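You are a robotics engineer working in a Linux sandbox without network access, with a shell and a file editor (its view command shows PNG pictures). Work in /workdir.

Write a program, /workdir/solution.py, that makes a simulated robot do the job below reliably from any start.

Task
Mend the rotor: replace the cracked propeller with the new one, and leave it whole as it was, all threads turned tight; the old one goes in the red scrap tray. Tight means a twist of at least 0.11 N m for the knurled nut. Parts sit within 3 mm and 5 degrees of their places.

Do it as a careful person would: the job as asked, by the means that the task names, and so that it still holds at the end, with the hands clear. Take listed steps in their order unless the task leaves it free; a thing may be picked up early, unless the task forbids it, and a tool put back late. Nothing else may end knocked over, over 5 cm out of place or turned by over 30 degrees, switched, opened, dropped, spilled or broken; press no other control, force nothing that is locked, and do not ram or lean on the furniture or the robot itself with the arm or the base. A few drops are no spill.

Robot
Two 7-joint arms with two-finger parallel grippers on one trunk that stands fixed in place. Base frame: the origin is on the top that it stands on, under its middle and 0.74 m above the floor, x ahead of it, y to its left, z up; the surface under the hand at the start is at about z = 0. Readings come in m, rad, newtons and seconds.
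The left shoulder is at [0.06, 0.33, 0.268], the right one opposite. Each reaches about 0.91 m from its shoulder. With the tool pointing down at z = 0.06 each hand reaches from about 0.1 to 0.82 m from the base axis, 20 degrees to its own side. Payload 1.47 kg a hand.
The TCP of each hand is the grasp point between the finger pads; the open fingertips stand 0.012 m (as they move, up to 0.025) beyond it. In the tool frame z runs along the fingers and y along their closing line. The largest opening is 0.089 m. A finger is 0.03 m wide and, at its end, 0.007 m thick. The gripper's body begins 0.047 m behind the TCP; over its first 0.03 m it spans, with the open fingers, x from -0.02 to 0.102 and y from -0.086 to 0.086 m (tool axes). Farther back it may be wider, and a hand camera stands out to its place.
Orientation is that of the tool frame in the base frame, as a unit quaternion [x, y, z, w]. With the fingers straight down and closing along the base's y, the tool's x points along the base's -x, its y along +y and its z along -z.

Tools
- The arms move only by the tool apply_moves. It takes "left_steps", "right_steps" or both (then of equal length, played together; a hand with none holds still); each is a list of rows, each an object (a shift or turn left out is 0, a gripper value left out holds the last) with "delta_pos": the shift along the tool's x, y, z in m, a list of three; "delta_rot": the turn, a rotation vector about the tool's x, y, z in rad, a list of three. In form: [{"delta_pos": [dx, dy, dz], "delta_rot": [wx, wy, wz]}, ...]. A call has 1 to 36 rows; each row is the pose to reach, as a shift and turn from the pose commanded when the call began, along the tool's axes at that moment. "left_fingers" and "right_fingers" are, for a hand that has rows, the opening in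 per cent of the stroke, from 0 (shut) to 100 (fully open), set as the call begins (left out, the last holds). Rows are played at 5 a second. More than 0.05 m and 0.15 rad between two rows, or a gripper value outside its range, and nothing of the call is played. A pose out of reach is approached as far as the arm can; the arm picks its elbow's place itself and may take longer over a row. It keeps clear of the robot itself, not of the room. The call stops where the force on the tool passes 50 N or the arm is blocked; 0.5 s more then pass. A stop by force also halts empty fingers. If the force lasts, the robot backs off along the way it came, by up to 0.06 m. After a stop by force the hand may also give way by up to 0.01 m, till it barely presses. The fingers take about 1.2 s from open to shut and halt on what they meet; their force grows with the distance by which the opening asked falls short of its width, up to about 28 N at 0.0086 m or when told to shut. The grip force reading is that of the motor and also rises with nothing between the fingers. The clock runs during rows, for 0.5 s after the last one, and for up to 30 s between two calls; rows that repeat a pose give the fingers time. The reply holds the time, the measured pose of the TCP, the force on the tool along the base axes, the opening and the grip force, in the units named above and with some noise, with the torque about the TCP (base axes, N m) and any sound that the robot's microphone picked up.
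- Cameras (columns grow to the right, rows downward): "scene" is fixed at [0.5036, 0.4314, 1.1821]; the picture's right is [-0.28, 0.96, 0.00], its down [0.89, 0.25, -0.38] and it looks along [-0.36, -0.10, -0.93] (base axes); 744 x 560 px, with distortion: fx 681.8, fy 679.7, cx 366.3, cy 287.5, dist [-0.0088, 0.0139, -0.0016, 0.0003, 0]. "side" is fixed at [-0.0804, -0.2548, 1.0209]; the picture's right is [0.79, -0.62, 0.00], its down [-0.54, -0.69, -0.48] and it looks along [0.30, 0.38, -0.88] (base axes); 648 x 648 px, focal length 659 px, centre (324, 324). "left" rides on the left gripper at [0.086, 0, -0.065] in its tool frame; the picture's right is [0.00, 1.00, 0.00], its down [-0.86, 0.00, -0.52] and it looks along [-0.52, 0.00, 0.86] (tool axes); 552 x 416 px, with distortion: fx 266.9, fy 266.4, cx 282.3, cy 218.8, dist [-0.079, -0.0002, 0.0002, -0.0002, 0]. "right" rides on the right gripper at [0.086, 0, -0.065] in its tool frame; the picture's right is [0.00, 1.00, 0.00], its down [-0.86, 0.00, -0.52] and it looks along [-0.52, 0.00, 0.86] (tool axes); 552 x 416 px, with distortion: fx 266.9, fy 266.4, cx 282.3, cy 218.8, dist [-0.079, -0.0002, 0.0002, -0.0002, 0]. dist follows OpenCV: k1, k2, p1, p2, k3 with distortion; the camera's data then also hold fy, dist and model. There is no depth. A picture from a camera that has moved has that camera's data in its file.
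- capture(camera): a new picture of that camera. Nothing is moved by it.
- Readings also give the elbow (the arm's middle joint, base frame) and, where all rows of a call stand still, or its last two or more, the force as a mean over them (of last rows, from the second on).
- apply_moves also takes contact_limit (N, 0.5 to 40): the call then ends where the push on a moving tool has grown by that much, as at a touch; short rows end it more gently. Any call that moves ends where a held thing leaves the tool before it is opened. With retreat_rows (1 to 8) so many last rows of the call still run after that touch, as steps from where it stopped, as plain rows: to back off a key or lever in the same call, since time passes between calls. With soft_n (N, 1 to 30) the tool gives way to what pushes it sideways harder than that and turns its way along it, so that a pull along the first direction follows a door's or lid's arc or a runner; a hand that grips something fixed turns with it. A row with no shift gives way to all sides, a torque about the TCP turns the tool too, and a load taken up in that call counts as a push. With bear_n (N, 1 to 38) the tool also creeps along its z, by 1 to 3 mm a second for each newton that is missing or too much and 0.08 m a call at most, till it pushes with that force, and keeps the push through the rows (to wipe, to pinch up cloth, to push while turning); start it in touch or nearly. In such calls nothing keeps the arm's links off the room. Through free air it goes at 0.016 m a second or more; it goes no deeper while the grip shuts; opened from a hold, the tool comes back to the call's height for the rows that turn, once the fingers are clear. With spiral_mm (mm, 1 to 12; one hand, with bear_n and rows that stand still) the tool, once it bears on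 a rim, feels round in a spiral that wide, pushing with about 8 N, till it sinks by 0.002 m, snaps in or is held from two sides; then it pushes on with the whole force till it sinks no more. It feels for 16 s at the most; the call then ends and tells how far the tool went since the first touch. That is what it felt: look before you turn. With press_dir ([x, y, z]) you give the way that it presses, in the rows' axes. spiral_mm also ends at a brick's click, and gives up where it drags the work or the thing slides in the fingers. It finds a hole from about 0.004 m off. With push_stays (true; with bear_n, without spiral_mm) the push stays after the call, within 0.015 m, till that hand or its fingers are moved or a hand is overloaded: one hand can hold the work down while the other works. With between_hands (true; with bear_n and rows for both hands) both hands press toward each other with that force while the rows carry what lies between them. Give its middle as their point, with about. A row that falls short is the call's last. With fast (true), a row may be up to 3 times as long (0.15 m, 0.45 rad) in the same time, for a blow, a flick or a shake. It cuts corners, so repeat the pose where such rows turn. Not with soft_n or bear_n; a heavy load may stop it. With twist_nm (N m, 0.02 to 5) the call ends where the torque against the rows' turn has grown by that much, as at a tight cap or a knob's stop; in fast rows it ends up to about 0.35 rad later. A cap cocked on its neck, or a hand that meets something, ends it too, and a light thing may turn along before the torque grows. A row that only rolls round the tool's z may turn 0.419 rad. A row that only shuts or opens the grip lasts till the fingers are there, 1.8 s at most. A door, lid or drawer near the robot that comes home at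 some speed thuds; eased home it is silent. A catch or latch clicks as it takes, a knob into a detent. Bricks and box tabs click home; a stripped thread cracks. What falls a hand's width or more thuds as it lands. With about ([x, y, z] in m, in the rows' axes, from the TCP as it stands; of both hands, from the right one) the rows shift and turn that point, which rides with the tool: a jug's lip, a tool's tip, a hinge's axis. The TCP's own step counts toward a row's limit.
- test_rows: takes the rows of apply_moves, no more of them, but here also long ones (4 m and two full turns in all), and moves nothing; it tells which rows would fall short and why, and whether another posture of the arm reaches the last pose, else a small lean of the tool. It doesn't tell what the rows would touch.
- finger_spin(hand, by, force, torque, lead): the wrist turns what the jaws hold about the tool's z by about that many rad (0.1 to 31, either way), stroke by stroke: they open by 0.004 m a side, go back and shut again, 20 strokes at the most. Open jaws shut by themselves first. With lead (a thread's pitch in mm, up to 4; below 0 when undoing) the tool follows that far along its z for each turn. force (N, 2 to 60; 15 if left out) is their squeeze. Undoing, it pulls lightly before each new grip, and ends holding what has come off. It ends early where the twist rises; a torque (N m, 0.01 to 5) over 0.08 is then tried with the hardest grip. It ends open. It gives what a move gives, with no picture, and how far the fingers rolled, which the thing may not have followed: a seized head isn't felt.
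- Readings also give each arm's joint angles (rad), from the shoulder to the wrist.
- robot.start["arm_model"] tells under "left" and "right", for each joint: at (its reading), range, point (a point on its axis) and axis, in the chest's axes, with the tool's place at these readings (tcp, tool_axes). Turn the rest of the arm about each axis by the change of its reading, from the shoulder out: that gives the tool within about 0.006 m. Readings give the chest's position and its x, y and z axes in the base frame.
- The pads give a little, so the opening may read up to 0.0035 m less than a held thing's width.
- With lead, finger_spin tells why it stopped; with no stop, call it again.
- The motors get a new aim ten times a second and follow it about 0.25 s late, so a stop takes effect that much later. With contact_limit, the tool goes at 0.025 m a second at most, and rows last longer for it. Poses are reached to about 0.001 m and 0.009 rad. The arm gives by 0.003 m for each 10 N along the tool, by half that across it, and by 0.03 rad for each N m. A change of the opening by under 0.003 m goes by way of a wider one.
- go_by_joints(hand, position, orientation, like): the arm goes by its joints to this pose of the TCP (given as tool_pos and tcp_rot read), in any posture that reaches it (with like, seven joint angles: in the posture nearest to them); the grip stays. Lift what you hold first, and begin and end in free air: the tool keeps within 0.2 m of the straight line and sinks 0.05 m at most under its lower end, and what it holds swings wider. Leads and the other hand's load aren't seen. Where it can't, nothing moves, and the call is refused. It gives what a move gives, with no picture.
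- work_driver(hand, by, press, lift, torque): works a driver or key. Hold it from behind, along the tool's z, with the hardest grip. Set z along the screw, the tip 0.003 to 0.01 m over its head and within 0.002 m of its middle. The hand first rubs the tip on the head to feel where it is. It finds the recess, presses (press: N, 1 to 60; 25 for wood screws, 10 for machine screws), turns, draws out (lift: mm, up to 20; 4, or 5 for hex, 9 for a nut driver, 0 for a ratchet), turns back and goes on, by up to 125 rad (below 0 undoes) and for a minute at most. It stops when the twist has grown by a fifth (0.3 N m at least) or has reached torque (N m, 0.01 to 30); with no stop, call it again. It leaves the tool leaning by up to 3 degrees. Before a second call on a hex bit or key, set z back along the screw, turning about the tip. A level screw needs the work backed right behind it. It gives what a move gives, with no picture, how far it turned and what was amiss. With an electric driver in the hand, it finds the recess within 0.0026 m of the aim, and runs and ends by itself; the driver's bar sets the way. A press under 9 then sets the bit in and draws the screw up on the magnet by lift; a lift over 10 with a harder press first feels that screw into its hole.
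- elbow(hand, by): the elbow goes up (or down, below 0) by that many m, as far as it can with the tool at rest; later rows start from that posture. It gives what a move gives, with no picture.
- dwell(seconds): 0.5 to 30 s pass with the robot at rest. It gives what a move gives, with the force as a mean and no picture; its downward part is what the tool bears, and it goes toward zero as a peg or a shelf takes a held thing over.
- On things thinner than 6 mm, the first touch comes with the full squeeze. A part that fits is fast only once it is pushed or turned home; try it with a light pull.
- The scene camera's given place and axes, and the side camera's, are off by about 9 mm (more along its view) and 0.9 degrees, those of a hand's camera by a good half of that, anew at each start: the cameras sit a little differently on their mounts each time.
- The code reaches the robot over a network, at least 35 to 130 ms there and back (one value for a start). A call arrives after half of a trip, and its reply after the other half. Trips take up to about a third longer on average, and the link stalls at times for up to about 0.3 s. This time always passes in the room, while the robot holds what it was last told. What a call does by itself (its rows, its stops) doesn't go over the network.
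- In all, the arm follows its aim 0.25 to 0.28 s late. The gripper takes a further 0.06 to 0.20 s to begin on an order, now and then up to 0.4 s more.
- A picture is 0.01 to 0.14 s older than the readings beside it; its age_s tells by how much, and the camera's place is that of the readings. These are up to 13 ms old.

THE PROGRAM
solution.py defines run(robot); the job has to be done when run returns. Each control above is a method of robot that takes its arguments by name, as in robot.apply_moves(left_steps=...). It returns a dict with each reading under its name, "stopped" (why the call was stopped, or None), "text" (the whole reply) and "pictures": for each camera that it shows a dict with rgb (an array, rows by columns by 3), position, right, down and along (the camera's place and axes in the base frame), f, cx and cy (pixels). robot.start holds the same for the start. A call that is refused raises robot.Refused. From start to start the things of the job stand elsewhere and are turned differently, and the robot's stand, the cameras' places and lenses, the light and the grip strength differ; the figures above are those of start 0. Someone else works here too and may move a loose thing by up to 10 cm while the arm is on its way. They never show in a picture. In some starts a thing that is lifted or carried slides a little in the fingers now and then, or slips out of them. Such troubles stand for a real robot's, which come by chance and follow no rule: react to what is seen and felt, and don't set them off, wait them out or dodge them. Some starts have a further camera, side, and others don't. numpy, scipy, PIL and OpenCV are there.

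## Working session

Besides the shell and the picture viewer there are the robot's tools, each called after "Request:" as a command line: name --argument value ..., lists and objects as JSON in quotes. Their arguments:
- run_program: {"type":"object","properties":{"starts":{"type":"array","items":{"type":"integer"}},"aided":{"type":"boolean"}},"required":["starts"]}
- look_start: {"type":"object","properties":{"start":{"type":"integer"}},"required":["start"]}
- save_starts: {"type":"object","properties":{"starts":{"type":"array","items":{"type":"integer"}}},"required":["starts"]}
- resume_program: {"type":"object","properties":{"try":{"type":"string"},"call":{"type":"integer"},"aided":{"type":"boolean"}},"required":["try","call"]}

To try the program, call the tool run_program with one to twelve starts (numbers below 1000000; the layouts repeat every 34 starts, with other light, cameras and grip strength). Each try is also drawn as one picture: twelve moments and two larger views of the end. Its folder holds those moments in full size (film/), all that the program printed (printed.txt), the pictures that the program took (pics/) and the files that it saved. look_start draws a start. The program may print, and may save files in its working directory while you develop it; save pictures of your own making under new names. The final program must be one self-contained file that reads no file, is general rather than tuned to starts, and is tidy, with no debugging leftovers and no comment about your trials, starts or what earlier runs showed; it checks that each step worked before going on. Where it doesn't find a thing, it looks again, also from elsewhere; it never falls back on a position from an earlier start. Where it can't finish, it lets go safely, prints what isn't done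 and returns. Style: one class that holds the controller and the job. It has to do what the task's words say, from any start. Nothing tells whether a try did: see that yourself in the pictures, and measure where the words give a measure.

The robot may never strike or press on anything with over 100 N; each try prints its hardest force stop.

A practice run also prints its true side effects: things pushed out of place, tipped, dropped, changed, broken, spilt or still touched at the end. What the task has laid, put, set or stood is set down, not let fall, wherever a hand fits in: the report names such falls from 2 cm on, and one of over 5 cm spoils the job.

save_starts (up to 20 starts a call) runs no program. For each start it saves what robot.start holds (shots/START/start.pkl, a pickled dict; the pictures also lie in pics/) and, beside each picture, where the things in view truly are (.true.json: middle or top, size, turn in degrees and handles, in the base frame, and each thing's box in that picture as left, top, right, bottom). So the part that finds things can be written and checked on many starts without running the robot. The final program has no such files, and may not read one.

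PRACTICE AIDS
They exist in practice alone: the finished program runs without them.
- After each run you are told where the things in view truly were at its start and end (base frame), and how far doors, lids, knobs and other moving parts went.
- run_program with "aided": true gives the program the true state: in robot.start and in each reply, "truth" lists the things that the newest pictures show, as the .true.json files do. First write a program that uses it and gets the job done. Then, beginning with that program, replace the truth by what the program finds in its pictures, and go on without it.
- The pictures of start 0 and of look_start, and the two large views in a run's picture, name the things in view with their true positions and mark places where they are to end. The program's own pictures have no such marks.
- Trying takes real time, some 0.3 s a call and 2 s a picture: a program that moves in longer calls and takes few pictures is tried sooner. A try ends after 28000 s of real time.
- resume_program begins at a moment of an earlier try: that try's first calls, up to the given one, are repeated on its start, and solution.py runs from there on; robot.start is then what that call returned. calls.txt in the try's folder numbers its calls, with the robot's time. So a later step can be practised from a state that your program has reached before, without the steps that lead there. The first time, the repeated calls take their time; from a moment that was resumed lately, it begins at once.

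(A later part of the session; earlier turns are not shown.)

```bash
cd /workdir; cat src/b_vision.py
```

```text
class RotorRepair:
    """Sees, moves one arm at a time and does the job."""

    def __init__(self, robot):
        self.robot = robot
        self.setbacks = (RuntimeError, robot.Refused)
        self.state = robot.start
        self.base = {hand: np.array(robot.start['arm_model'][hand]['point'][0][:2])
                     for hand in ('left', 'right')}
        self.aim = {hand: self.measured(hand) for hand in self.base}    # commanded TCP frames
        self.trust = dict.fromkeys(self.base, 10)        # how many readings each aim is worth
        self.mount = {}                                  # corrections of the hand cameras
        self.home = {}                                   # joints to come back to from a rest
        self.hand = 'right'                              # the hand at work
        self.fitter = self.helper = None                 # the hand that mends, and the other
        self.inner = None                                # the arm that stands nearer the rotor
        self.rotor = None                                # its place; the yaw runs along the studs
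        self.front = None                                # heading from the robot across the blades
        self.places = {}                                 # what lies on the bench, by name
        self.mounted = {OLD, 'plate', *NUTS, 'spinner'}  # what sits on the rotor
        self.rotor_grips = {}                            # the pose in which each part came off
        self.hub_offset = 0.0                            # how far off its middle a hub is gripped
        self.load = None                                 # name of what the hand holds
        self.lift = 0.0                                  # TCP height over the load's underside
        self.turned = dict.fromkeys(NUTS, 0.0)           # how far each nut has been screwed on
        self.sounds = []
        self.cells = grid(MAP_MIDDLE, MAP_REACH, MAP_CELL)
        self.empty = {z: np.zeros(self.cells.shape[:2], bool) for z in (0.0, 0.06, 0.12)}

    # Pictures

    def look(self, camera=None):
        camera = camera or self.hand
        view = self.develop(camera, self.robot.capture(camera=camera)['pictures'][camera])
        self.chart(view)
        return view

    @staticmethod
    def develop(camera, picture):
        """Split a picture into colour layers, taking the blue bench as the reference colour."""
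        red, green, blue = cv2.split(np.log(cv2.GaussianBlur(
            picture['rgb'].astype(np.float32), (0, 0), 0.7) + 6))
        cool, lime, light = blue - red, green - (red + blue) / 2, (red + green + blue) / 3
        samples = np.stack([cool, lime, light], axis=-1)[::3, ::3][light[::3, ::3] > np.log(50)]
        bench = [np.percentile(samples[:, 0], 88)]
        for _ in range(5):
            bench = np.median(samples[np.abs(samples[:, 0] - bench[0]) < 0.1], axis=0)
        cool, lime, light = cool - bench[0], lime - bench[1], light - bench[2]
        layers = {'light': light,
                  'solid': np.clip(np.abs(cool) / 0.14 - 0.5, 0, 1),
                  'yellow': (cool < -1.1) & (lime > -0.2 * cool),
                  'red': (cool < -0.75) & (lime < 0.2 * cool),
                  'blue': cool > 0.4}
        ground = (np.abs(cool) < 0.12) & (np.abs(lime) < 0.06) & (light > -0.9) | layers['red']
        ground = cv2.morphologyEx(ground.astype(np.uint8), cv2.MORPH_OPEN, np.ones((3, 3)))
        _, patches, sizes, _ = cv2.connectedComponentsWithStats(ground)
        layers['ground'] = ground & (sizes[patches, cv2.CC_STAT_AREA] > 1500)
        return Record(camera=camera, position=np.array(picture['position']),
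                      axes=np.array([picture['right'], picture['down'], picture['along']]),
                      focal=np.array([picture['f'], picture.get('fy', picture['f'])]),
                      centre=np.array([picture['cx'], picture['cy']]),
                      lens=picture.get('dist', np.zeros(5)),
                      layers={name: layer.astype(np.float32) for name, layer in layers.items()})

    def project(self, view, points, z, mount=None):
        """Pixels of the points (x, y) at height z; what is out of sight lands off the picture."""
        mount = self.mount.get(view.camera, np.zeros(6)) if mount is None else mount
        points = np.concatenate([points, np.full_like(points[..., :1], z)], axis=-1)
        rays = ((points - view.position) @ view.axes.T - mount[:3]) \
            @ Rotation.from_rotvec(mount[3:]).as_matrix()
        x, y = np.moveaxis(rays[..., :2] / np.maximum(rays[..., 2:], 1e-3), -1, 0)
        k1, k2, p1, p2, k3 = view.lens
        square = x * x + y * y
        gain = 1 + square * (k1 + square * (k2 + square * k3))
        bent = np.stack([x * gain + 2 * p1 * x * y + p2 * (square + 2 * x * x),
                         y * gain + 2 * p2 * x * y + p1 * (square + 2 * y * y)], axis=-1)
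        return np.where(square[..., None] < 2.6, bent * view.focal + view.centre, -99)

    def from_above(self, view, layer, points, z, unseen=0.0):
        """A layer as it looks on a grid of points at height z."""
        pixels = self.project(view, points, z).astype(np.float32)
        return cv2.remap(view.layers[layer], pixels, None, cv2.INTER_LINEAR, borderValue=unseen)

    def spot(self, view, name, middle, reach):
        """A score of up to 1 for the likeliest place of a thing on the bench, and that place."""
        part = PARTS[name]
        if part is NUT:
            return self.spot_nut(view, name, middle, reach)
        cell = min(part.width / 6, 0.005)
        points = grid(middle, reach + part.length / 2 + 0.03, cell)
        solid, yellow, red, blue = (self.from_above(view, layer, points, part.waist, layer == 'solid')
                                    for layer in ('solid', 'yellow', 'red', 'blue'))
        slim = cv2.morphologyEx(solid, cv2.MORPH_TOPHAT, disc(0.025, cell)) * (1 - yellow) * (1 - blue)
        layers = cv2.merge([{'slim': slim, 'yellow': yellow, 'red': red, 'blue': blue}[part.colour],
                            red if part is TRAY else solid, red])
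        boxes = [(round((part.width + more) / cell) | 1, round((part.length + more) / cell) | 1)
                 for more in (-0.3 * part.width, 0.016, 0.044)]
        areas, half = np.prod(boxes, axis=1), len(points) // 2
        best = (0.0, None)
        for yaw in [0.0] if part.turn is None else np.arange(0, np.pi, 0.017 / part.length):
            turned = cv2.warpAffine(layers, cv2.getRotationMatrix2D((half, half), -np.degrees(yaw), 1),
                                    points.shape[:2])
            body, gap, rim = (cv2.boxFilter(turned, -1, box, normalize=False) for box in boxes)
            score = body[..., 0] / areas[0] - 0.7 * (rim - gap)[..., 1] / (areas[2] - areas[1])
            score *= distance(points, middle) < reach
            if part is PROPELLER:
                score *= (body[..., 2] > 0.05 * areas[0]) == (name == OLD)
            peak = np.unravel_index(np.argmax(score), score.shape)
            if score[peak] > best[0]:
                best = (float(score[peak]),
                        shifted(np.array([*middle[:2], yaw]), *(cell * (np.array(peak) - half))))
        return best

    def spot_nut(self, view, name, middle, reach):
        """A nut is a lone blob where nothing else is known to be; a hole in it makes that sure."""
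        cell = 0.002
        points = grid(middle, reach + 0.03, cell)
        solid, yellow, blue = (self.from_above(view, layer, points, NUT.waist, layer == 'solid')
                               for layer in ('solid', 'yellow', 'blue'))
        rim = ring(0.028, cell)
        score = cv2.blur(solid * (1 - yellow) * (1 - blue), (7, 7)) - 2 * cv2.filter2D(solid, -1, rim / rim.sum())
        known = cv2.dilate(self.heights(name), disc(0.01, MAP_CELL))
        for z in (0.005, 0.05):
            crossing = points + (view.position[:2] - points) * (z - NUT.waist) / (view.position[2] - NUT.waist)
            score *= on_map(known, crossing) < z
        found = [(0.0, None)]
        while score.max() > 0.2 and len(found) < 5 and view.camera in self.base:
            place = np.array([*points[np.unravel_index(np.argmax(score), score.shape)], middle[2]])
            holed = self.measure(view, name, place, slack=0.005) is not None
            found.append((0.6 * float(score.max()) + 0.4 * holed, place))
            score[distance(points, place) < 0.02] = 0
        return max(found, key=lambda entry: entry[0])

    def outline(self, view, part, guess, floor):
        """The exact place of a coloured part near the guess, if all of it shows."""
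        cell = min(part.length / 160, 0.001)
        points = grid(guess, part.length / 2 + 0.04, cell)
        mask = self.from_above(view, part.colour, points, floor + part.waist) > 0.5
        mask = (mask & within(points, guess, part.length + 0.07, part.width + 0.05)).astype(np.uint8)
        cv2.fillPoly(mask, cv2.findContours(mask, cv2.RETR_EXTERNAL, cv2.CHAIN_APPROX_SIMPLE)[0], 1)
        mask = cv2.morphologyEx(mask, cv2.MORPH_OPEN, disc(0.022 if part is SPINNER else 0.003, cell))
        if part is TRAY:                                 # its ends alone: a load hides the middle
            mask[within(points, guess, part.length / 2, 1)] = 0
        if not mask.any():
            return None
        inside = points[mask > 0]
        middle, sides, angle = cv2.minAreaRect((inside - guess[:2]).astype(np.float32))
        if not (0.9 * part.length < max(sides) < 1.1 * part.length + 0.025
                and 0.8 * part.width < min(sides) < 1.1 * part.width + 0.03):
            return None
        if part.turn is None:
            return np.array([*inside.mean(axis=0), guess[2]])
        yaw = np.radians(angle) + (sides[0] < sides[1]) * np.pi / 2
        return np.array([*(guess[:2] + middle), guess[2] + wrap(yaw - guess[2], np.pi)])

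    def holes(self, view, middle, reach, z):
        """Small dark holes in a face at height z, as (depth of shade, point), darkest first."""
        cell = 0.0004
        points = grid(middle, reach + 0.01, cell)
        light = cv2.GaussianBlur(self.from_above(view, 'light', points, z), (0, 0), 0.0008 / cell)
        shade = (cv2.erode(light, ring(0.008, cell)) - light) * (distance(points, middle) < reach + 0.004)
        found = []
        while shade.max() > 0.15 and len(found) < 12:
            peak = np.unravel_index(np.argmax(shade), shade.shape)
            near = distance(points, points[peak]) < 0.007
            found.append((float(shade[peak]), points[near & (shade > 0.4 * shade[peak])].mean(axis=0)))
            shade[near] = 0
        return found

    def hole_pair(self, view, guess, z, slack):
        """The two holes a stud spacing apart that lie near the guess, in order along its yaw."""
        holes = self.holes(view, guess, STUD_OFFSET + slack, z)
        pairs = [(min(a[0], b[0]), np.array([a[1], b[1]])) for a, b in permutations(holes, 2)
                 if abs(distance(a[1], b[1]) - 2 * STUD_OFFSET) < 0.007
                 and abs(wrap(bearing(b[1] - a[1]) - guess[2])) < 0.25]
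        return max(pairs, key=lambda pair: pair[0])[1] if pairs else None

    def measure(self, view, name, guess, floor=0.0, slack=0.02):
        """The exact place of a part whose underside is at that floor, or None."""
        part = PARTS[name]
        if part is PROPELLER:
            pair = self.hole_pair(view, guess, floor + part.height, slack)
            if pair is None:
                return None
            return np.array([*pair.mean(axis=0), guess[2] + wrap(bearing(pair[1] - pair[0]) - guess[2])])
        if part is NUT:
            holes = self.holes(view, guess, slack, floor + part.height)
            return np.array([*holes[0][1], guess[2]]) if holes and holes[0][0] > 0.3 else None
        return self.outline(view, part, guess, floor)

    def spot_rotor(self, view):
        """The rotor by its yellow spinner and the red bands on the cracked blades, and a score."""
        z = SPINNER.seat + SPINNER.waist
        dome, cell = disc(SPINNER.length / 2 - 0.003, MAP_CELL), 0.002
        yellow = self.from_above(view, 'yellow', self.cells, z)
        score = cv2.filter2D(yellow, -1, dome / dome.sum()) - cv2.blur(yellow, (41, 41))
        peak = np.unravel_index(np.argmax(score), score.shape)
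        points = grid(self.cells[peak], 0.09, cell)
        bands = points[(self.from_above(view, 'red', points, PROPELLER.seat + 0.008) > 0.5)
                       & (distance(points, self.cells[peak]) < 0.085)]
        if len(bands) < 20:
            return 0.0, None
        spread = np.exp(2j * bearing(bands - self.cells[peak])).mean()
        return float(score[peak]), np.array([*self.cells[peak], np.angle(spread) / 2])

    def calibrate(self, find, guess, z, offsets, heights, noise):
        """Fit the hand camera's mount and a thing's place to its marks as seen from several poses.

        The marks lie at height z, at the offsets along the thing's yaw; find(view) gives them.
        """
        heading, sightings = self.pose()[3], []
        for height, turn in zip(heights, (-0.9, 0.9, 0.0, -1.0, 1.0)):
            poses = [np.array([*guess[:2], height, heading + turn * share]) for share in (1, 0.6, 0.3)]
            pose = next((pose for pose in poses if self.clearance(pose) > 0 and self.possible([pose])), None)
            if pose is not None:
                self.move(pose, hold=2)
                view = self.look()
                marks = find(view)
                if marks is not None:
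                    sightings.append((view, self.project(view, marks, z)))
        if len(sightings) < 3:
            raise RuntimeError('too few clear views to check the hand camera by')

        def misses(values):
            marks = np.array([shifted(values[6:], offset)[:2] for offset in offsets])
            return np.ravel([(self.project(view, marks, z, values[:6]) - seen) / noise
                             for view, seen in sightings])

        fit = least_squares(lambda values: np.concatenate(
            [misses(values), values[:3] / 0.004, values[3:6] / 0.008, values[8:] - guess[2]]),
            np.concatenate([np.zeros(6), guess]), x_scale=0.01)
        if np.abs(misses(fit.x)).max() > 6:
            raise RuntimeError('the views of the hand camera disagree')
        self.mount[self.hand] = fit.x[:6]
        return fit.x[6:]
```

```bash
cd /workdir; cat src/c_motion.py
```

```text
    # Room on the bench

    def chart(self, view):
        """Note as empty the space through which the view shows the bench or the tray."""
        for z, empty in self.empty.items():
            empty |= self.from_above(view, 'ground', self.cells, z) > 0.5

    def heights(self, without):
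        """A map of the heights of all things but one; space never seen empty counts as tall."""
        unknown = ~np.all(list(self.empty.values()), axis=0)
        clutter = cv2.morphologyEx(unknown.astype(np.uint8), cv2.MORPH_OPEN, disc(0.03, MAP_CELL))
        heights = TALL * clutter * (self.cells[..., 0] > 0.16) * (distance(self.cells, self.rotor) > 0.12)
        boxes = [(self.rotor, *box) for box in ROTOR_SHAPE] + [(self.cable(), *CABLE)]
        if 'spinner' in self.mounted:
            boxes.append((self.rotor, SPINNER.length, SPINNER.width, SPINNER.seat + SPINNER.height))
        boxes += [(place, PARTS[name].length, PARTS[name].width, PARTS[name].height)
                  for name, place in self.places.items() if name != without]
        if NEW in self.places and without != NEW:
            boxes.append((self.drawn_out(self.places[NEW]), PROPELLER.length, PROPELLER.width, PROPELLER.height))
        for place, length, width, height in boxes:
            heights = np.maximum(heights, height * within(self.cells, place, length, width))
        for column in (MAST, *self.base.values()):
            heights[distance(self.cells, column) < 0.055] = 1.0
        return heights

    def cable(self):
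        return self.rotor + [0, 0, np.pi / 2]

    def drawn_out(self, place):
        """A propeller's place, moved lengthwise till it no longer lies under the rotor's cable."""
        blades = np.linspace(-0.5, 0.5, 35)[:, None] * PROPELLER.length * unit(place[2])
        places = (shifted(place, 0.01 * step) for step in sorted(range(-20, 21), key=abs))
        return next((moved for moved in places
                     if not within(moved[:2] + blades, self.cable(), CABLE[0] + 0.03, CABLE[1] + 0.02).any()), place)

    @staticmethod
    def room(taken, poses, discs):
        """The least distance from discs (x, y, radius in the hand's axes) to the taken cells."""
        free = cv2.distanceTransform((~taken).astype(np.uint8), cv2.DIST_L2, 5) * MAP_CELL
        ahead, aside = unit(poses[..., 3]), unit(poses[..., 3] + np.pi / 2)
        return np.min([on_map(free, poses[..., :2] + x * ahead + y * aside) - radius
                       for x, y, radius in discs], axis=0)

    @staticmethod
    def footprint(part):
        """Discs that cover a gripped part."""
        reach = (part.length - part.width) / 2
        return [(*(along * unit(part.turn or 0.0)), part.width / 2 + 0.002)
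                for along in np.linspace(-reach, reach, 1 + int(reach / 0.01))]

    def clearance(self, poses, name=None):
        """The free distance round the hand, with a part in it, at poses of one height."""
        name = name or self.load
        part, heights, z = PARTS.get(name), self.heights(name), poses[..., 2].min()
        side = (part.gape if part else self.opening()) / 2
        levels = [(-0.025, [(0, side + 0.004, 0.016), (0, -side - 0.004, 0.016)]),
                  (0.005, [(0, side + 0.015, 0.018), (0, -side - 0.015, 0.018)]),
                  (0.047, [(0, 0, 0.045), (0, 0.058, 0.028), (0, -0.058, 0.028), (0.085, 0, 0.028)])]
        if part:
            levels.append((-part.grip, self.footprint(part)))
        return np.min([self.room(heights > max(z + bottom - 0.006, 0), poses, discs)
                       for bottom, discs in levels], axis=0)

    def reach_margin(self, hand, points, z=LOW):
        """How far points lie inside the hand's working ring and clear of the robot's columns.

        The arm farther from the rotor stands by the end of the bench, where a wall may be.
        It works stretched out, so that its elbow never swings back behind its shoulder.
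        """
        base = self.base[hand]
        arm = np.asarray(points)[..., :2] - base
        reach = np.linalg.norm(arm, axis=-1)
        least = 0.2 if hand == self.inner else 0.35 + 0.3 * np.clip(z - LOW, 0, HIGH - LOW)
        margins = [reach - least, 0.065 + np.sqrt(ARM ** 2 - z ** 2) - reach]
        for column in (MAST, *(self.base[other] for other in self.base if other != hand)):
            share = np.clip(arm @ (column - base) / (reach ** 2 + 1e-9), 0, 1)
            margins.append(distance(base + share[..., None] * arm, column) - 0.11)
        return np.min(margins, axis=0)

    def free_places(self, name, hands):
        """Places where a part can be set down and picked up again by the hands, best first."""
        part = PARTS[name]
        points = self.cells[::4, ::4].reshape(-1, 2)
        points = points[np.all([self.reach_margin(hand, points) > 0.025 for hand in hands], axis=0)
                        & (distance(points, self.rotor) < 0.55)]
        headings = self.front + np.arange(24) * np.pi / 12
        poses = np.array([[(*point, part.grip, heading) for heading in headings] for point in points])
        taken = (self.heights(name) > 0) | ~self.empty[0.0]
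        gap = np.minimum(self.room(taken, poses, self.footprint(part)) - 0.02, self.clearance(poses, name))
        score = np.full(gap.shape, 0.028)
        for hand in hands:
            roll = wrap(poses[..., 3] - bearing(poses[..., :2] - self.base[hand]))
            usable = np.where(np.abs(roll) < 2.5, gap, -1)
            if part.turn is not None:
                usable = np.maximum(usable, np.roll(usable, 12, axis=1))
            score = np.minimum(score, usable)
        score = np.where(score > 0, 20 * score - distance(poses, self.rotor)
                         - 0.02 * np.abs(wrap(headings - self.front)), -np.inf)
        places = []
        while len(places) < 5 and np.isfinite(score.max()):
            pose = poses[np.unravel_index(np.argmax(score), score.shape)]
            places.append(np.array([*pose[:2], pose[3] - (part.turn or 0.0)]))
            score[distance(poses, pose) < 0.035] = -np.inf
        if not places:
            raise RuntimeError(f'there is no room on the bench for the {name}')
        return places

    # The working arm

    def measured(self, hand):
        return (np.array(self.state[f'{hand}_tool_pos']),
                Rotation.from_quat(self.state[f'{hand}_tcp_rot']).as_matrix())

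    def tcp(self):
        return np.array(self.state[f'{self.hand}_tool_pos'])

    def opening(self):
        return self.state[f'{self.hand}_opening']

    def pose_at(self, point, z, heading):
        """A pose whose heading is unwound to within the wrist's range."""
        azimuth = bearing(np.asarray(point)[:2] - self.base[self.hand])
        return np.array([*point[:2], z, azimuth + wrap(heading - azimuth)])

    def pose(self, z=None, heading=None):
        """The commanded pose, or that pose at another height or heading."""
        position, axes = self.aim[self.hand]
        roll = self.state[f'{self.hand}_joint angles'][6] * (1 if self.hand == 'left' else -1)
        rough = bearing(position[:2] - self.base[self.hand]) + roll
        return np.array([*position[:2], position[2] if z is None else z,
                         rough + wrap(bearing(axes[:, 0]) - rough) if heading is None else heading])

    def rows(self, poses):
        position, axes = self.aim[self.hand]
        return [{'delta_pos': (axes.T @ (pose[:3] - position)).tolist(),
                 'delta_rot': Rotation.from_matrix(axes.T @ pointing_down(pose[3])).as_rotvec().tolist()}
                for pose in poses]

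    @staticmethod
    def line(start, end, step, turn):
        """Evenly spaced poses after the start, up to the end."""
        count = np.ceil(max(1, np.linalg.norm(end[:3] - start[:3]) / step, abs(end[3] - start[3]) / turn))
        return list(np.linspace(start, end, int(count) + 1)[1:])

    def possible(self, corners):
        """Whether the arm can pass through the poses one after the other."""
        start = self.pose()
        if abs(corners[-1][3] - bearing(corners[-1][:2] - self.base[self.hand])) > 2.9:
            return False
        poses = [pose for leg in zip([start, *corners], corners) for pose in self.line(*leg, 0.3, 1.2)]
        rows = [{**row, 'delta_rot': [0, 0, float(start[3] - pose[3])]}
                for row, pose in zip(self.rows(poses), poses)]
        return 'every row is in reach' in self.robot.test_rows(**{f'{self.hand}_steps': rows})['text']

    def play(self, poses, opening=None, **options):
        """Play poses as one call; tell whether it ran to its end. Raises if the load is lost."""
        hand, start = self.hand, self.pose()
        if opening is not None:
            options[f'{hand}_fingers'] = min(100.0, 100 * opening / STROKE)
        self.state = self.robot.apply_moves(**{f'{hand}_steps': self.rows(poses)}, **options)
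        text = self.state['text']
        self.sounds += [line for line in text.splitlines() if line.startswith('heard')]
        ended = not self.state['stopped'] and 'out of reach' not in text
        if 'bear_n' in options or not (ended or "on the row's line" in text):
            self.aim[hand] = self.measured(hand)
            self.trust[hand] = 10 if 'now the measured one' in text else 0
        else:
            path = np.linspace(start, poses[-1], 1000)
            pose = poses[-1] if ended else path[np.argmin(np.linalg.norm(path[:, :3] - self.tcp(), axis=1))]
            self.aim[hand] = (pose[:3].copy(), pointing_down(pose[3]))
        if self.load and self.opening() < PARTS[self.load].span - 0.007:
            name, self.load = self.load, None
            if name not in self.mounted:
                self.places[name] = np.array([*self.tcp()[:2], self.pose()[3] - (PARTS[name].turn or 0.0)])
            raise RuntimeError(f'the {name} slipped out of the fingers')
        return ended

    def move(self, pose, hold=0, **options):
        """Go straight to a pose through free air.

        Readings scatter round the commanded pose, which no reply tells, so after a touch
        it is estimated anew as their running mean.
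        """
        poses = self.line(self.pose(), pose, 0.03 if self.load else 0.04, 0.14) + [pose] * hold
        for first in range(0, len(poses), 20):
            if not self.play(poses[first:first + 20], **options):
                raise RuntimeError('the arm was stopped on its way')
        hand = self.hand
        if hold or self.trust[hand] == 0:
            self.trust[hand] = min(self.trust[hand] + 1, 10)
            share, (position, axes), (seen, seen_axes) = 1 / self.trust[hand], self.aim[hand], self.measured(hand)
            tilt = Rotation.from_matrix(axes.T @ seen_axes).as_rotvec()
            self.aim[hand] = (position + share * (seen - position),
                              axes @ Rotation.from_rotvec(share * tilt).as_matrix())

    def roll(self, pose, wait=0, **options):
        """Turn quickly about the hand's own axis to a pose; tell whether it got there."""
        start = self.pose()
        return self.play([start] * (1 + wait) + self.line(start, pose, 0.01, 0.39), **options)

    def fingers(self, opening):
        self.play([self.pose()] * 5, opening)

    def feel(self, z, force):
        """Go slowly straight up or down to a height; tell whether a touch ended that."""
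        return not self.play(self.line(self.pose(), self.pose(z), 0.0015, 1)[:36], contact_limit=force)

    def rise(self, z=LOW):
        """Go straight up; where the other arm is in the way, turn to the front and draw back."""
        if self.pose()[2] > z - 0.002:
            return
        if self.rotor is not None and distance(self.pose(), self.rotor) < 0.05 and not self.possible([self.pose(z)]):
            self.move(self.pose(heading=self.front))
        try:
            self.move(self.pose(z))
        except RuntimeError:
            if 'would meet' not in self.state['text']:
                raise
            self.move(self.pose(z) + [*(0.04 * unit(bearing(self.base[self.hand] - self.pose()[:2]))), 0, 0])

    def routes(self, goal):
        """A few ways to a pose, as lists of corner poses, the shortest and freest first."""
        start = self.pose()
        vias = self.cells[::12, ::12].reshape(-1, 2)
        vias = [(start[:2] + goal[:2]) / 2, start[:2], goal[:2], *vias[self.reach_margin(self.hand, vias) > 0]]
        first, last = start[3], goal[3]
        turns = ((first + last) / 2,) * 2, (first, first), (last, last), (first, last)
        ranked = []
        for out, back in product({start[2], max(start[2], HIGH)}, {goal[2], max(goal[2], HIGH)}):
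            corners = np.array([[(*start[:2], out, first), (*via, out, arrive), (*via, back, leave),
                                 (*goal[:2], back, last)] for via, (arrive, leave) in product(vias, turns)])
            costs = np.full(len(corners), 3.0 * (out - start[2] + back - goal[2]))
            for leg in range(3):
                poses = np.linspace(corners[:, leg], corners[:, leg + 1], 15, axis=1)
                roll = np.abs(poses[..., 3] - bearing(poses[..., :2] - self.base[self.hand]))
                lack = (np.maximum(0.035 - self.clearance(poses), 0) + np.maximum(roll - 2.85, 0)
                        + np.maximum(-self.reach_margin(self.hand, poses, poses[..., 2]), 0))
                costs += apart(poses[:, 0], poses[:, -1]) * (1 + ((lack / 0.005) ** 2).mean(axis=1))
            for _ in range(2):
                best = np.argmin(costs)
                ranked.append((costs[best], list(corners[best])))
                costs[distance(corners[:, 1], corners[best, 1]) < 0.05] = np.inf
        return [corners for _, corners in sorted(ranked, key=lambda route: route[0])]

    def approach(self, poses):
        """Travel to just over the first of the poses that the arm can take, and give that pose."""
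        self.rise()
        for pose in poses:
            over = np.array([*pose[:2], max(pose[2], LOW), pose[3]])
            for corners in [[]] if apart(over, self.pose()) < 0.03 else self.routes(over):
                if self.possible([*corners, over, pose]):
                    self.follow([*corners, over])
                    return pose
        raise RuntimeError(f'the {self.hand} arm cannot get to where it is needed')

    def follow(self, corners):
        """Go through corner poses in stages, with the elbow kept up."""
        for corner, after in zip(corners, [*corners[1:], None]):
            here = self.pose()
            if after is None or apart(here, corner) + apart(corner, after) - apart(here, after) > 1e-4:
                stages = self.line(here, corner, 0.2, 1.0)
                for stage in stages:
                    self.raise_elbow()
                    self.move(stage, hold=2 * (after is None and stage is stages[-1]))

    def raise_elbow(self):
        """Turns of the hand swing the elbow out sideways, and folding the arm then swings it wider."""
        base = self.base[self.hand]
        aside = unit(bearing(self.tcp()[:2] - base) + np.pi / 2)
        if abs((self.state[f'{self.hand}_elbow'][:2] - base) @ aside) > 0.04:
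            self.state = self.robot.elbow(hand=self.hand, by=0.2)

    def go_by_joints(self, joints):
        model = self.robot.start['arm_model'][self.hand]
        turn, shift = np.eye(3), np.zeros(3)
        for angle, zero, point, axis in zip(joints, model['at'], model['point'], model['axis']):
            pivot, step = turn @ point + shift, Rotation.from_rotvec(turn @ axis * (angle - zero)).as_matrix()
            turn, shift = step @ turn, step @ (shift - pivot) + pivot
        chest = np.array(self.robot.start['chest axes']).T
        position = chest @ (turn @ model['tcp'] + shift) + self.robot.start['chest position']
        axes = chest @ turn @ np.array(model['tool_axes']).T
        self.state = self.robot.go_by_joints(
            hand=self.hand, position=position.tolist(), like=list(joints),
            orientation=Rotation.from_matrix(axes).as_quat().tolist())
        if self.state['stopped']:
            self.aim[self.hand] = self.measured(self.hand)
            raise RuntimeError(f'the {self.hand} arm was stopped on its way')
        self.aim[self.hand] = (position, axes)

    def rest(self):
        """Put the working arm out of the other's way."""
        hand = self.hand
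        if hand == self.fitter:
            azimuth = 0.25 if hand == 'right' else -0.25
            point = self.base[hand] + 0.48 * unit(azimuth)
            self.approach([self.pose_at(point, 0.4, azimuth + turn) for turn in (0, 1.5, -1.5)])
        else:
            pose, joints = self.home[hand]
            self.approach([pose])
            self.go_by_joints(PARKED if hand == self.inner else UPRIGHT)

    def use(self, hand):
        if hand != self.hand:
            self.rest()
            self.hand = hand
            if hand == self.helper:
                self.go_by_joints(self.home[hand][1])
```

```bash
cd /workdir; cat src/d_job.py
```

```text
    # Finding things

    def fixed_views(self):
        return [self.look(camera) for camera in self.robot.start['pictures'] if camera not in self.base]

    def look_round(self):
        """Turn the raised hand on the spot and look to four sides."""
        azimuth = bearing(self.tcp() - [*self.base[self.hand], 0])
        views = []
        for turn in np.copysign(1, self.pose()[3] - azimuth) * np.array([2.35, 0.8, -0.8, -2.35]):
            if self.possible([self.pose(heading=azimuth + turn)]):
                self.move(self.pose(heading=azimuth + turn), hold=2)
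                views.append(self.look())
        return views

    def survey(self):
        """Find the rotor, share out the work, clear the helper away and find the other things."""
        views = [self.develop(*shot) for shot in self.robot.start['pictures'].items()]
        for view in views:
            self.chart(view)
        for self.hand, z in (('left', 0.42), ('right', 0.33)):
            self.rise(z)
            azimuth = bearing(self.tcp()[:2] - self.base[self.hand])
            self.move(self.pose(heading=azimuth + np.clip(self.pose()[3] - azimuth, -2.7, 2.7)))
            self.home[self.hand] = (self.pose(), self.state[f'{self.hand}_joint angles'])
        for self.hand in ('right', 'left'):
            views += self.look_round() + self.fixed_views()
            score, self.rotor = max((self.spot_rotor(view) for view in views), key=lambda found: found[0])
            if score > 0.6:
                break
        else:
            raise RuntimeError('the rotor is not in sight')
        self.inner = min(self.base, key=lambda hand: distance(self.rotor, self.base[hand]))
        right_fits = self.reach_margin('right', self.rotor) > -0.025
        self.fitter, self.helper = ('right', 'left') if right_fits else ('left', 'right')
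        self.face_rotor()
        self.hand = self.helper
        self.use(self.fitter)
        views += self.fixed_views()
        for name in (NEW, 'tray'):
            found = [(*self.spot(view, name, self.rotor, 0.6), view.camera in self.base) for view in views]
            score, place, _ = max(found, key=lambda entry: entry[0] + 0.04 * entry[2])
            if score > 0.6:
                self.places[name] = place
            else:
                self.search(name)

    def face_rotor(self):
        across = self.rotor[2] + np.pi / 2
        outward = bearing(self.rotor[:2] - self.base[self.inner])
        self.front = outward + wrap(across - outward, np.pi)

    def views_round(self, place):
        """Views of a place and of the bench beside it, one by one, from different sides."""
        yield from self.fixed_views()
        for along, turn in product((0, -0.22, 0.22), (0, 1.5, -1.5)):
            point = place[:2] + along * unit(self.front + np.pi / 2)
            away = point - self.base[self.hand]
            point = self.base[self.hand] + unit(bearing(away)) * np.clip(np.linalg.norm(away), 0.4, 0.7)
            try:
                self.approach([self.pose_at(point, HIGH, self.front + turn)])
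            except RuntimeError:
                continue
            yield self.look()

    def search(self, name):
        """Find a thing that is not where it was."""
        last, best = self.places.get(name, self.rotor), (0.4, None)
        for view in self.views_round(last):
            best = max(best, self.spot(view, name, last, 0.4 if name in self.places else 0.6),
                       key=lambda found: found[0])
            if best[0] > 0.7:
                break
        if best[1] is None:
            raise RuntimeError(f'the {name} is not in sight')
        self.places[name] = best[1]

    def see_below(self, name):
        """Look for a thing under the hand and note its place; search if it is not there."""
        view, last = self.look(), self.places[name]
        place = self.measure(view, name, last)
        if place is None:
            score, rough = self.spot(view, name, last, 0.13)
            if score < 0.6:
                self.search(name)
                raise RuntimeError(f'the {name} was not where it had been')
            rough[2] = last[2] if PARTS[name].turn is None else last[2] + wrap(rough[2] - last[2], np.pi)
            place = self.measure(view, name, rough)
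            if place is None:
                self.places[name] = rough
                raise RuntimeError(f'the {name} did not show clearly')
        self.places[name] = place
        return place

    def gauge_rotor(self):
        """Check the fitter's camera on the spinner, which also tells just where that is."""
        self.fingers(SPINNER.gape)
        self.approach([self.pose_at(self.rotor, z, self.front) for z in (0.26, 0.2)])
        score, place = self.spot_rotor(self.look())
        if score < 0.6:
            raise RuntimeError('the rotor does not show under the hand')
        self.rotor = place
        self.face_rotor()
        self.approach([self.pose_at(place, 0.22, self.front)])

        def find(view):
            dome = self.outline(view, SPINNER, place, SPINNER.seat)
            return None if dome is None else dome[None, :2]

        self.rotor = self.calibrate(find, place, SPINNER.seat + SPINNER.waist, [0], (0.23, 0.23, 0.17, 0.17, 0.17), 1.0)

    def gauge_pair(self, place, z):
        """Check the hand's camera on two holes a stud spacing apart, and give their place."""
        return self.calibrate(lambda view: self.hole_pair(view, place, z, 0.02), place, z, [-STUD_OFFSET, STUD_OFFSET],
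                              z + np.array([0.09, 0.09, 0.05, 0.05, 0.05]), 0.4)

    def gauge_studs(self):
        self.fingers(SPINNER.gape)
        self.approach([self.pose_at(self.rotor, LOW, self.front)])
        self.rotor = self.gauge_pair(self.rotor, NUT.seat + NUT.height)
        self.face_rotor()

    # Handling parts on the bench

    def grips(self, name, place, floor=0.0):
        """Poses that hold a part at a place, the freest first."""
        part = PARTS[name]
        turns = (np.array([0, 1, -1, 2, -2, 3, -3, 4, -4]) * np.pi / 6 if part.turn is None
                 else part.turn + np.array([0, np.pi]))
        offset = self.hub_offset if part is PROPELLER and self.hand == self.fitter else 0.0
        poses = np.array([self.pose_at(place[:2] - offset * unit(heading), floor + part.grip, heading)
                          for heading in place[2] + turns])
        cost = -np.minimum(self.clearance(poses, name), 0.015)
        if part.turn is not None:
            cost += 0.001 * np.abs(poses[:, 3] - self.pose()[3])
        return poses[np.argsort(cost, kind='stable')]

    def over(self, place, name, height):
        """The pose nearest in heading to the present one that holds a part at a place."""
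        part, heading = PARTS[name], self.pose()[3]
        if part.turn is not None:
            heading += wrap(place[2] + part.turn - heading, np.pi)
        offset = self.hub_offset if part is PROPELLER and self.hand == self.fitter else 0.0
        return np.array([*(place[:2] - offset * unit(heading)), height, heading])

    def descend(self, z):
        """Go straight down to a height, the last bit slowly and no farther than a touch."""
        self.move(self.pose(z + 0.004), contact_limit=5)
        for _ in range(3):
            if self.feel(z, 4) or abs(self.tcp()[2] - z) < 0.0012:
                return
            self.aim[self.hand][0][2] = self.tcp()[2]

    def grasp(self, name, floor):
        """Shut the fingers on a part that stands at that floor."""
        part = PARTS[name]
        self.fingers(0)
        if abs(self.opening() - part.span + 0.001) > 0.004:
            self.fingers(part.gape)
            raise RuntimeError(f'the fingers did not shut on the {name}')
        self.load, self.lift = name, self.tcp()[2] - floor

    def release(self):
        part, self.load = PARTS[self.load], None
        self.fingers(part.gape)

    def pick_up(self, name):
        if self.load == name:
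            return
        part = PARTS[name]
        self.rise()
        self.fingers(part.gape)
        for _ in range(3):
            pose = self.approach(self.grips(name, self.places[name]))
            place = self.see_below(name)
            if apart(self.over(place, name, pose[2]), pose) < 0.025:
                break
        else:
            raise RuntimeError(f'the {name} does not stay in one place')
        if self.hand not in self.mount and part is PROPELLER:
            place = self.places[name] = self.gauge_pair(place, part.height)
            self.move(self.pose(heading=pose[3]))
        self.move(self.over(place, name, part.height + 0.055), hold=2, contact_limit=5)
        if distance(self.see_below(name), place) > 0.012:
            raise RuntimeError(f'the {name} has moved')
        self.move(self.over(self.places[name], name, part.height + 0.055), hold=2)
        self.descend(part.grip)
        if part is not SPINNER and self.measure(self.look(), name, self.places[name], slack=0.006) is None:
            raise RuntimeError(f'the {name} is not between the fingers')
        self.grasp(name, 0.0)
        if part is PROPELLER:
            self.draw_out(self.places[name])
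        self.rise()

    def draw_out(self, place):
        """Slide a gripped propeller lengthwise from under the rotor's cable, if it lies there."""
        shift = self.drawn_out(place)[:2] - place[:2]
        if shift.any():
            self.move(self.pose() + [0, 0, 0.003, 0])
            self.move(self.pose() + [*shift, 0, 0], contact_limit=5)

    def lower(self, floor):
        """Lower the load till it touches; tell whether that was at the floor."""
        z = floor + self.lift
        landed = (self.play(self.line(self.pose(), self.pose(z + SLIDE), 0.03, 1), contact_limit=4)
                  and self.feel(z - 0.012, 3) and self.tcp()[2] > z - 0.007)
        if not landed:
            self.rise()
        return landed

    def park(self, hands):
        """Set the load down on the open bench, within reach of the hands."""
        name = self.load
        places = self.free_places(name, hands)
        pose = self.approach([pose for place in places for pose in self.grips(name, place)[:2]])
        place = np.array([*pose[:2], pose[3] - (PARTS[name].turn or 0.0)])
        if not self.lower(0.0):
            self.empty[0.0][distance(self.cells, place) < 0.03] = False
            raise RuntimeError(f'the {name} did not come to rest on the bench')
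        self.release()
        self.places[name] = place
        self.move(self.pose(PARTS[name].height + 0.055), hold=2)
        self.see_below(name)
        self.rise()

    def take(self, name, hand):
        """Get a part from the bench into a hand; the other brings it nearer if need be."""
        if self.load == name and self.hand == hand:
            return
        if self.reach_margin(hand, self.places[name]) < 0:
            self.use(self.helper if hand == self.fitter else self.fitter)
            self.pick_up(name)
            self.park(self.base)
        self.use(hand)
        self.pick_up(name)

    # Work on the rotor

    def stud(self, name):
        return shifted(self.rotor, STUD_OFFSET * (2 * NUTS.index(name) - 1))[:2]

    def lift_off(self, name):
        """Grip the spinner, the plate or the propeller and draw it straight up off the rotor."""
        part = PARTS[name]
        self.rise()
        self.fingers(part.gape)
        headings = self.front + np.array(part.approaches)
        offsets = (0.0, 0.006, 0.011, -0.006, -0.011) if part is PROPELLER else (0.0,)
        pose = self.approach([self.pose_at(self.rotor[:2] - offset * unit(heading), part.seat + part.grip, heading)
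                              for offset, heading in product(offsets, headings)])
        if part is PROPELLER:
            self.hub_offset = float((self.rotor[:2] - pose[:2]) @ unit(pose[3]))
        self.rotor_grips[NEW if name == OLD else name] = pose
        self.descend(pose[2])
        self.grasp(name, part.seat)
        if self.feel(pose[2] + (0.014 if part is SPINNER else 0.036), 25):
            self.feel(pose[2], 3)
            self.release()
            raise RuntimeError(f'the {name} does not come off')
        self.mounted.remove(name)

    def reach_nut(self, name):
        """Hover over a stud; give the least and the greatest heading that the hand has room for."""
        stud = self.stud(name)
        pose = self.approach([self.pose_at(stud, NUT_GRIP, self.front)])
        limits = []
        for side in (-1, 1):
            turns = (turn for turn in np.arange(1.5, 0.2, -0.15)
                     if self.possible([pose, *(pose + [0, 0, up, side * (turn + 0.1)] for up in (0, 0.012))]))
            limits.append(pose[3] + side * next(turns, 0.0))
        if limits[1] - limits[0] < 0.8:
            raise RuntimeError(f'there is no room to turn the {name}')
        return limits

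    def spin(self, by, force, torque):
        """Turn a nut with the wrist's own strokes; tell whether the twist rose to that torque."""
        self.state = self.robot.finger_spin(hand=self.hand, by=by, force=force, torque=torque, lead=1 if by > 0 else -1)
        self.aim[self.hand], self.trust[self.hand] = self.measured(self.hand), 0
        return 'rose to the torque' in self.state['text']

    def grip_nut(self, name):
        self.play([self.pose()] * 4, 0)
        if abs(self.opening() - NUT.span + 0.001) > 0.003:
            self.fingers(NUT.gape)
            raise RuntimeError(f'the fingers did not shut on the {name}')

    def nut_is_fast(self):
        """Try the gripped nut with a light pull."""
        return self.feel(self.pose()[2] + 0.006, 5)

    def straddle(self, name):
        """Lower the open fingers round a nut on its stud; give the range of headings."""
        self.rise()
        self.fingers(NUT_GAPE)
        limits = self.reach_nut(name)
        self.move(self.pose(NUT_GRIP + 0.02), hold=2)
        self.descend(NUT_GRIP)
        return limits

    def unscrew(self, name):
        least, most = self.straddle(name)
        start, turned = np.array([*self.stud(name), NUT_GRIP, least]), 0.0
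        self.roll(start)
        while turned < 10 * 2 * np.pi:
            self.grip_nut(name)
            self.roll(self.pose(heading=most))
            turned += most - least
            if turned > 4.5 * 2 * np.pi and not self.nut_is_fast():
                self.load, self.lift = name, self.tcp()[2] - 0.006 - STUD_TOP
                self.mounted.remove(name)
                return
            stuck = abs(self.state[f'{self.hand}_moment'][2]) > 0.1
            self.roll(start, wait=3, opening=NUT_GAPE)
            if stuck and turned < 2 * np.pi:
                self.spin(-1.0, 60, 0.5)
                self.fingers(NUT_GAPE)
                self.move(start, hold=2)
        raise RuntimeError(f'the {name} does not come off')

    def in_hand(self):
        """How far the load's middle is from the TCP, as the hand's camera shows it."""
        name, part, tcp = self.load, PARTS[self.load], self.tcp()
        if part is SPINNER:                              # its knob is hidden; it centres itself
            return np.zeros(2)
        guess = np.array([*tcp[:2], self.pose()[3] - (part.turn or 0.0)])
        place = self.measure(self.look(), name, guess, tcp[2] - self.lift)
        if place is None:
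            self.start_over(f'the {name} did not sit well in the fingers')
        return place[:2] - tcp[:2]

    def start_over(self, reason):
        """Set the load down, so that the next try grips it afresh."""
        self.park([self.hand])
        raise RuntimeError(reason)

    def line_up(self, target, top):
        """Hold the load just over a top, in line with the target."""
        self.move(self.pose(top + SLIDE + self.lift), hold=2, contact_limit=4)
        self.move(self.pose() + [*(target[:2] - self.pose()[:2] - self.in_hand()), 0, 0], hold=2)

    def fit(self, name):
        """Put the propeller, the plate or the spinner on the rotor and push it home."""
        part = PARTS[name]
        self.take(name, self.fitter)
        self.approach([self.rotor_grips[name]])
        self.line_up(self.rotor, NUT.seat + NUT.height if part is SPINNER else PIN_TOP)
        home, self.sounds = part.seat + self.lift, []
        self.feel(home - 0.004, 4)
        if self.tcp()[2] > home + 0.0015 or part is SPINNER and 'snap' not in str(self.sounds):
            self.play([self.pose()] * 5, bear_n=10, spiral_mm=4)
        if abs(self.tcp()[2] - home) > 0.0025 or part is SPINNER and 'snap' not in str(self.sounds):
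            self.feel(self.pose()[2] + 0.035, 25)
            self.start_over(f'the {name} did not go home')
        self.release()
        self.mounted.add(name)
        del self.places[name]

    def start_thread(self, name, least, most):
        self.move(self.pose(PIN_TOP + SLIDE + self.lift), contact_limit=4)
        self.roll(self.pose(heading=most))
        self.line_up(self.stud(name), STUD_TOP)
        if not self.feel(STUD_TOP + self.lift - 0.005, 2.5):
            self.start_over(f'the {name} missed its stud')
        self.roll(self.pose(heading=least), bear_n=3)
        if not self.nut_is_fast():
            self.start_over(f'the {name} did not take the thread')
        self.load, self.turned[name] = None, most - least
        self.mounted.add(name)
        del self.places[name]
        self.fingers(NUT_GAPE)

    def screw_on(self, name):
        """Run a nut down its stud till it seats."""
        if name not in self.mounted:
            self.take(name, self.fitter)
            least, most = self.reach_nut(name)
            self.start_thread(name, least, most)
            self.move(self.pose(0.106), hold=2)
            self.move(np.array([*self.stud(name), *self.pose()[2:]]), hold=2)
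        else:
            least, most = self.straddle(name)
        start = np.array([*self.stud(name), NUT_GRIP, most])
        while self.turned[name] < 1.5 * THREAD:
            self.roll(start, wait=3, opening=NUT_GAPE)
            self.grip_nut(name)
            seated = not self.roll(self.pose(heading=least), twist_nm=0.08)
            self.turned[name] += most - self.pose()[3]
            if seated:
                break
        self.fingers(NUT_GAPE)
        if not 0.7 * THREAD < self.turned[name] < 1.5 * THREAD:
            self.take_off(name)
            raise RuntimeError(f'the {name} did not run down its thread')

    def tighten(self, name):
        least, most = self.straddle(name)
        for torque in TIGHT:
            self.roll(self.pose(heading=most))
            if self.spin(min(1.5, most - least), 30, torque):
                return
        raise RuntimeError(f'the {name} is not tight yet')

    # The job

    def take_off(self, name):
        if name in self.mounted:
            (self.unscrew if name in NUTS else self.lift_off)(name)
            self.rise()
        else:
            self.pick_up(name)
        if name != OLD:
            self.park([self.fitter])
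        elif self.reach_margin(self.fitter, self.places['tray']) < 0:
            self.park(self.base)

    def make_room(self):
        """Keep a place free where the old propeller can go from one hand to the other."""
        if self.reach_margin(self.fitter, self.places['tray']) < 0:
            self.places[OLD] = self.free_places(OLD, self.base)[0]

    def scrap(self):
        """Lay the old propeller in the tray, which is looked at crosswise so that both ends show."""
        reaches = self.reach_margin(self.fitter, self.places['tray']) >= 0
        self.take(OLD, self.fitter if reaches else self.helper)
        tray = self.places['tray']
        poses = np.array([self.pose_at(tray[:2] + back * unit(heading), LOW, heading)
                          for back, heading in product((0, 0.05, 0.1), tray[2] + np.array([0.5, -0.5]) * np.pi)])
        self.approach(poses[np.argsort(-np.minimum(self.clearance(poses), 0.03), kind='stable')])
        tray = self.see_below('tray')
        self.approach(self.grips(OLD, tray, TRAY.floor))
        if not self.lower(TRAY.floor):
            self.start_over('the old propeller did not go into the tray')
        self.release()
        self.places[OLD] = tray
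        self.move(self.pose(0.08), hold=2)
        place = self.measure(self.look(), OLD, tray, TRAY.floor)
        tips = None if place is None else np.array([shifted(place, side * PROPELLER.length / 2)[:2] for side in (-1, 1)])
        if tips is None or not within(tips, tray, TRAY.length, TRAY.width).all():
            raise RuntimeError('the old propeller does not lie in the tray')
        self.rise()

    def persist(self, step, *arguments):
        """Do a step, starting it over after each setback."""
        for _ in range(TRIES - 1):
            try:
                return step(*arguments)
            except self.setbacks as setback:
                print(f'Trying again: {setback}.')
        return step(*arguments)

    def steps(self):
        return [('find the rotor, the new propeller and the tray', self.survey),
                ('measure the rotor', self.gauge_rotor),
                ('make room on the bench', self.make_room),
                ('take off the spinner', self.take_off, 'spinner'),
                ('measure the studs', self.gauge_studs),
                *((f'take off the {name}', self.take_off, name) for name in (*NUTS, 'plate', OLD)),
                ('scrap the cracked propeller', self.scrap),
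                *((f'fit the {name}', self.fit, name) for name in (NEW, 'plate')),
                *((f'screw on the {name}', self.screw_on, name) for name in NUTS),
                *((f'tighten the {name}', self.tighten, name) for name in NUTS),
                ('fit the spinner', self.fit, 'spinner')]

    def let_go(self):
        """Set down what the hand still holds and raise it clear of the work."""
        if self.load:
            with suppress(*self.setbacks):
                self.park([self.hand])
        with suppress(*self.setbacks):
            while self.load and not self.feel(self.pose()[2] - 0.05, 3):
                pass
        with suppress(*self.setbacks):
            self.load = None
            self.fingers(min(self.opening() + 0.008, STROKE))
            self.rise(0.24)

    def run(self):
        steps = self.steps()
        try:
            while steps:
                self.persist(*steps[0][1:])
                steps.pop(0)
        except self.setbacks as failure:
            print(f'Stopped: {failure}. Not done: {"; ".join(step[0] for step in steps)}.')
        else:
            print('The rotor is mended and the cracked propeller lies in the scrap tray.')
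        self.let_go()


def run(robot):
    RotorRepair(robot).run()
```

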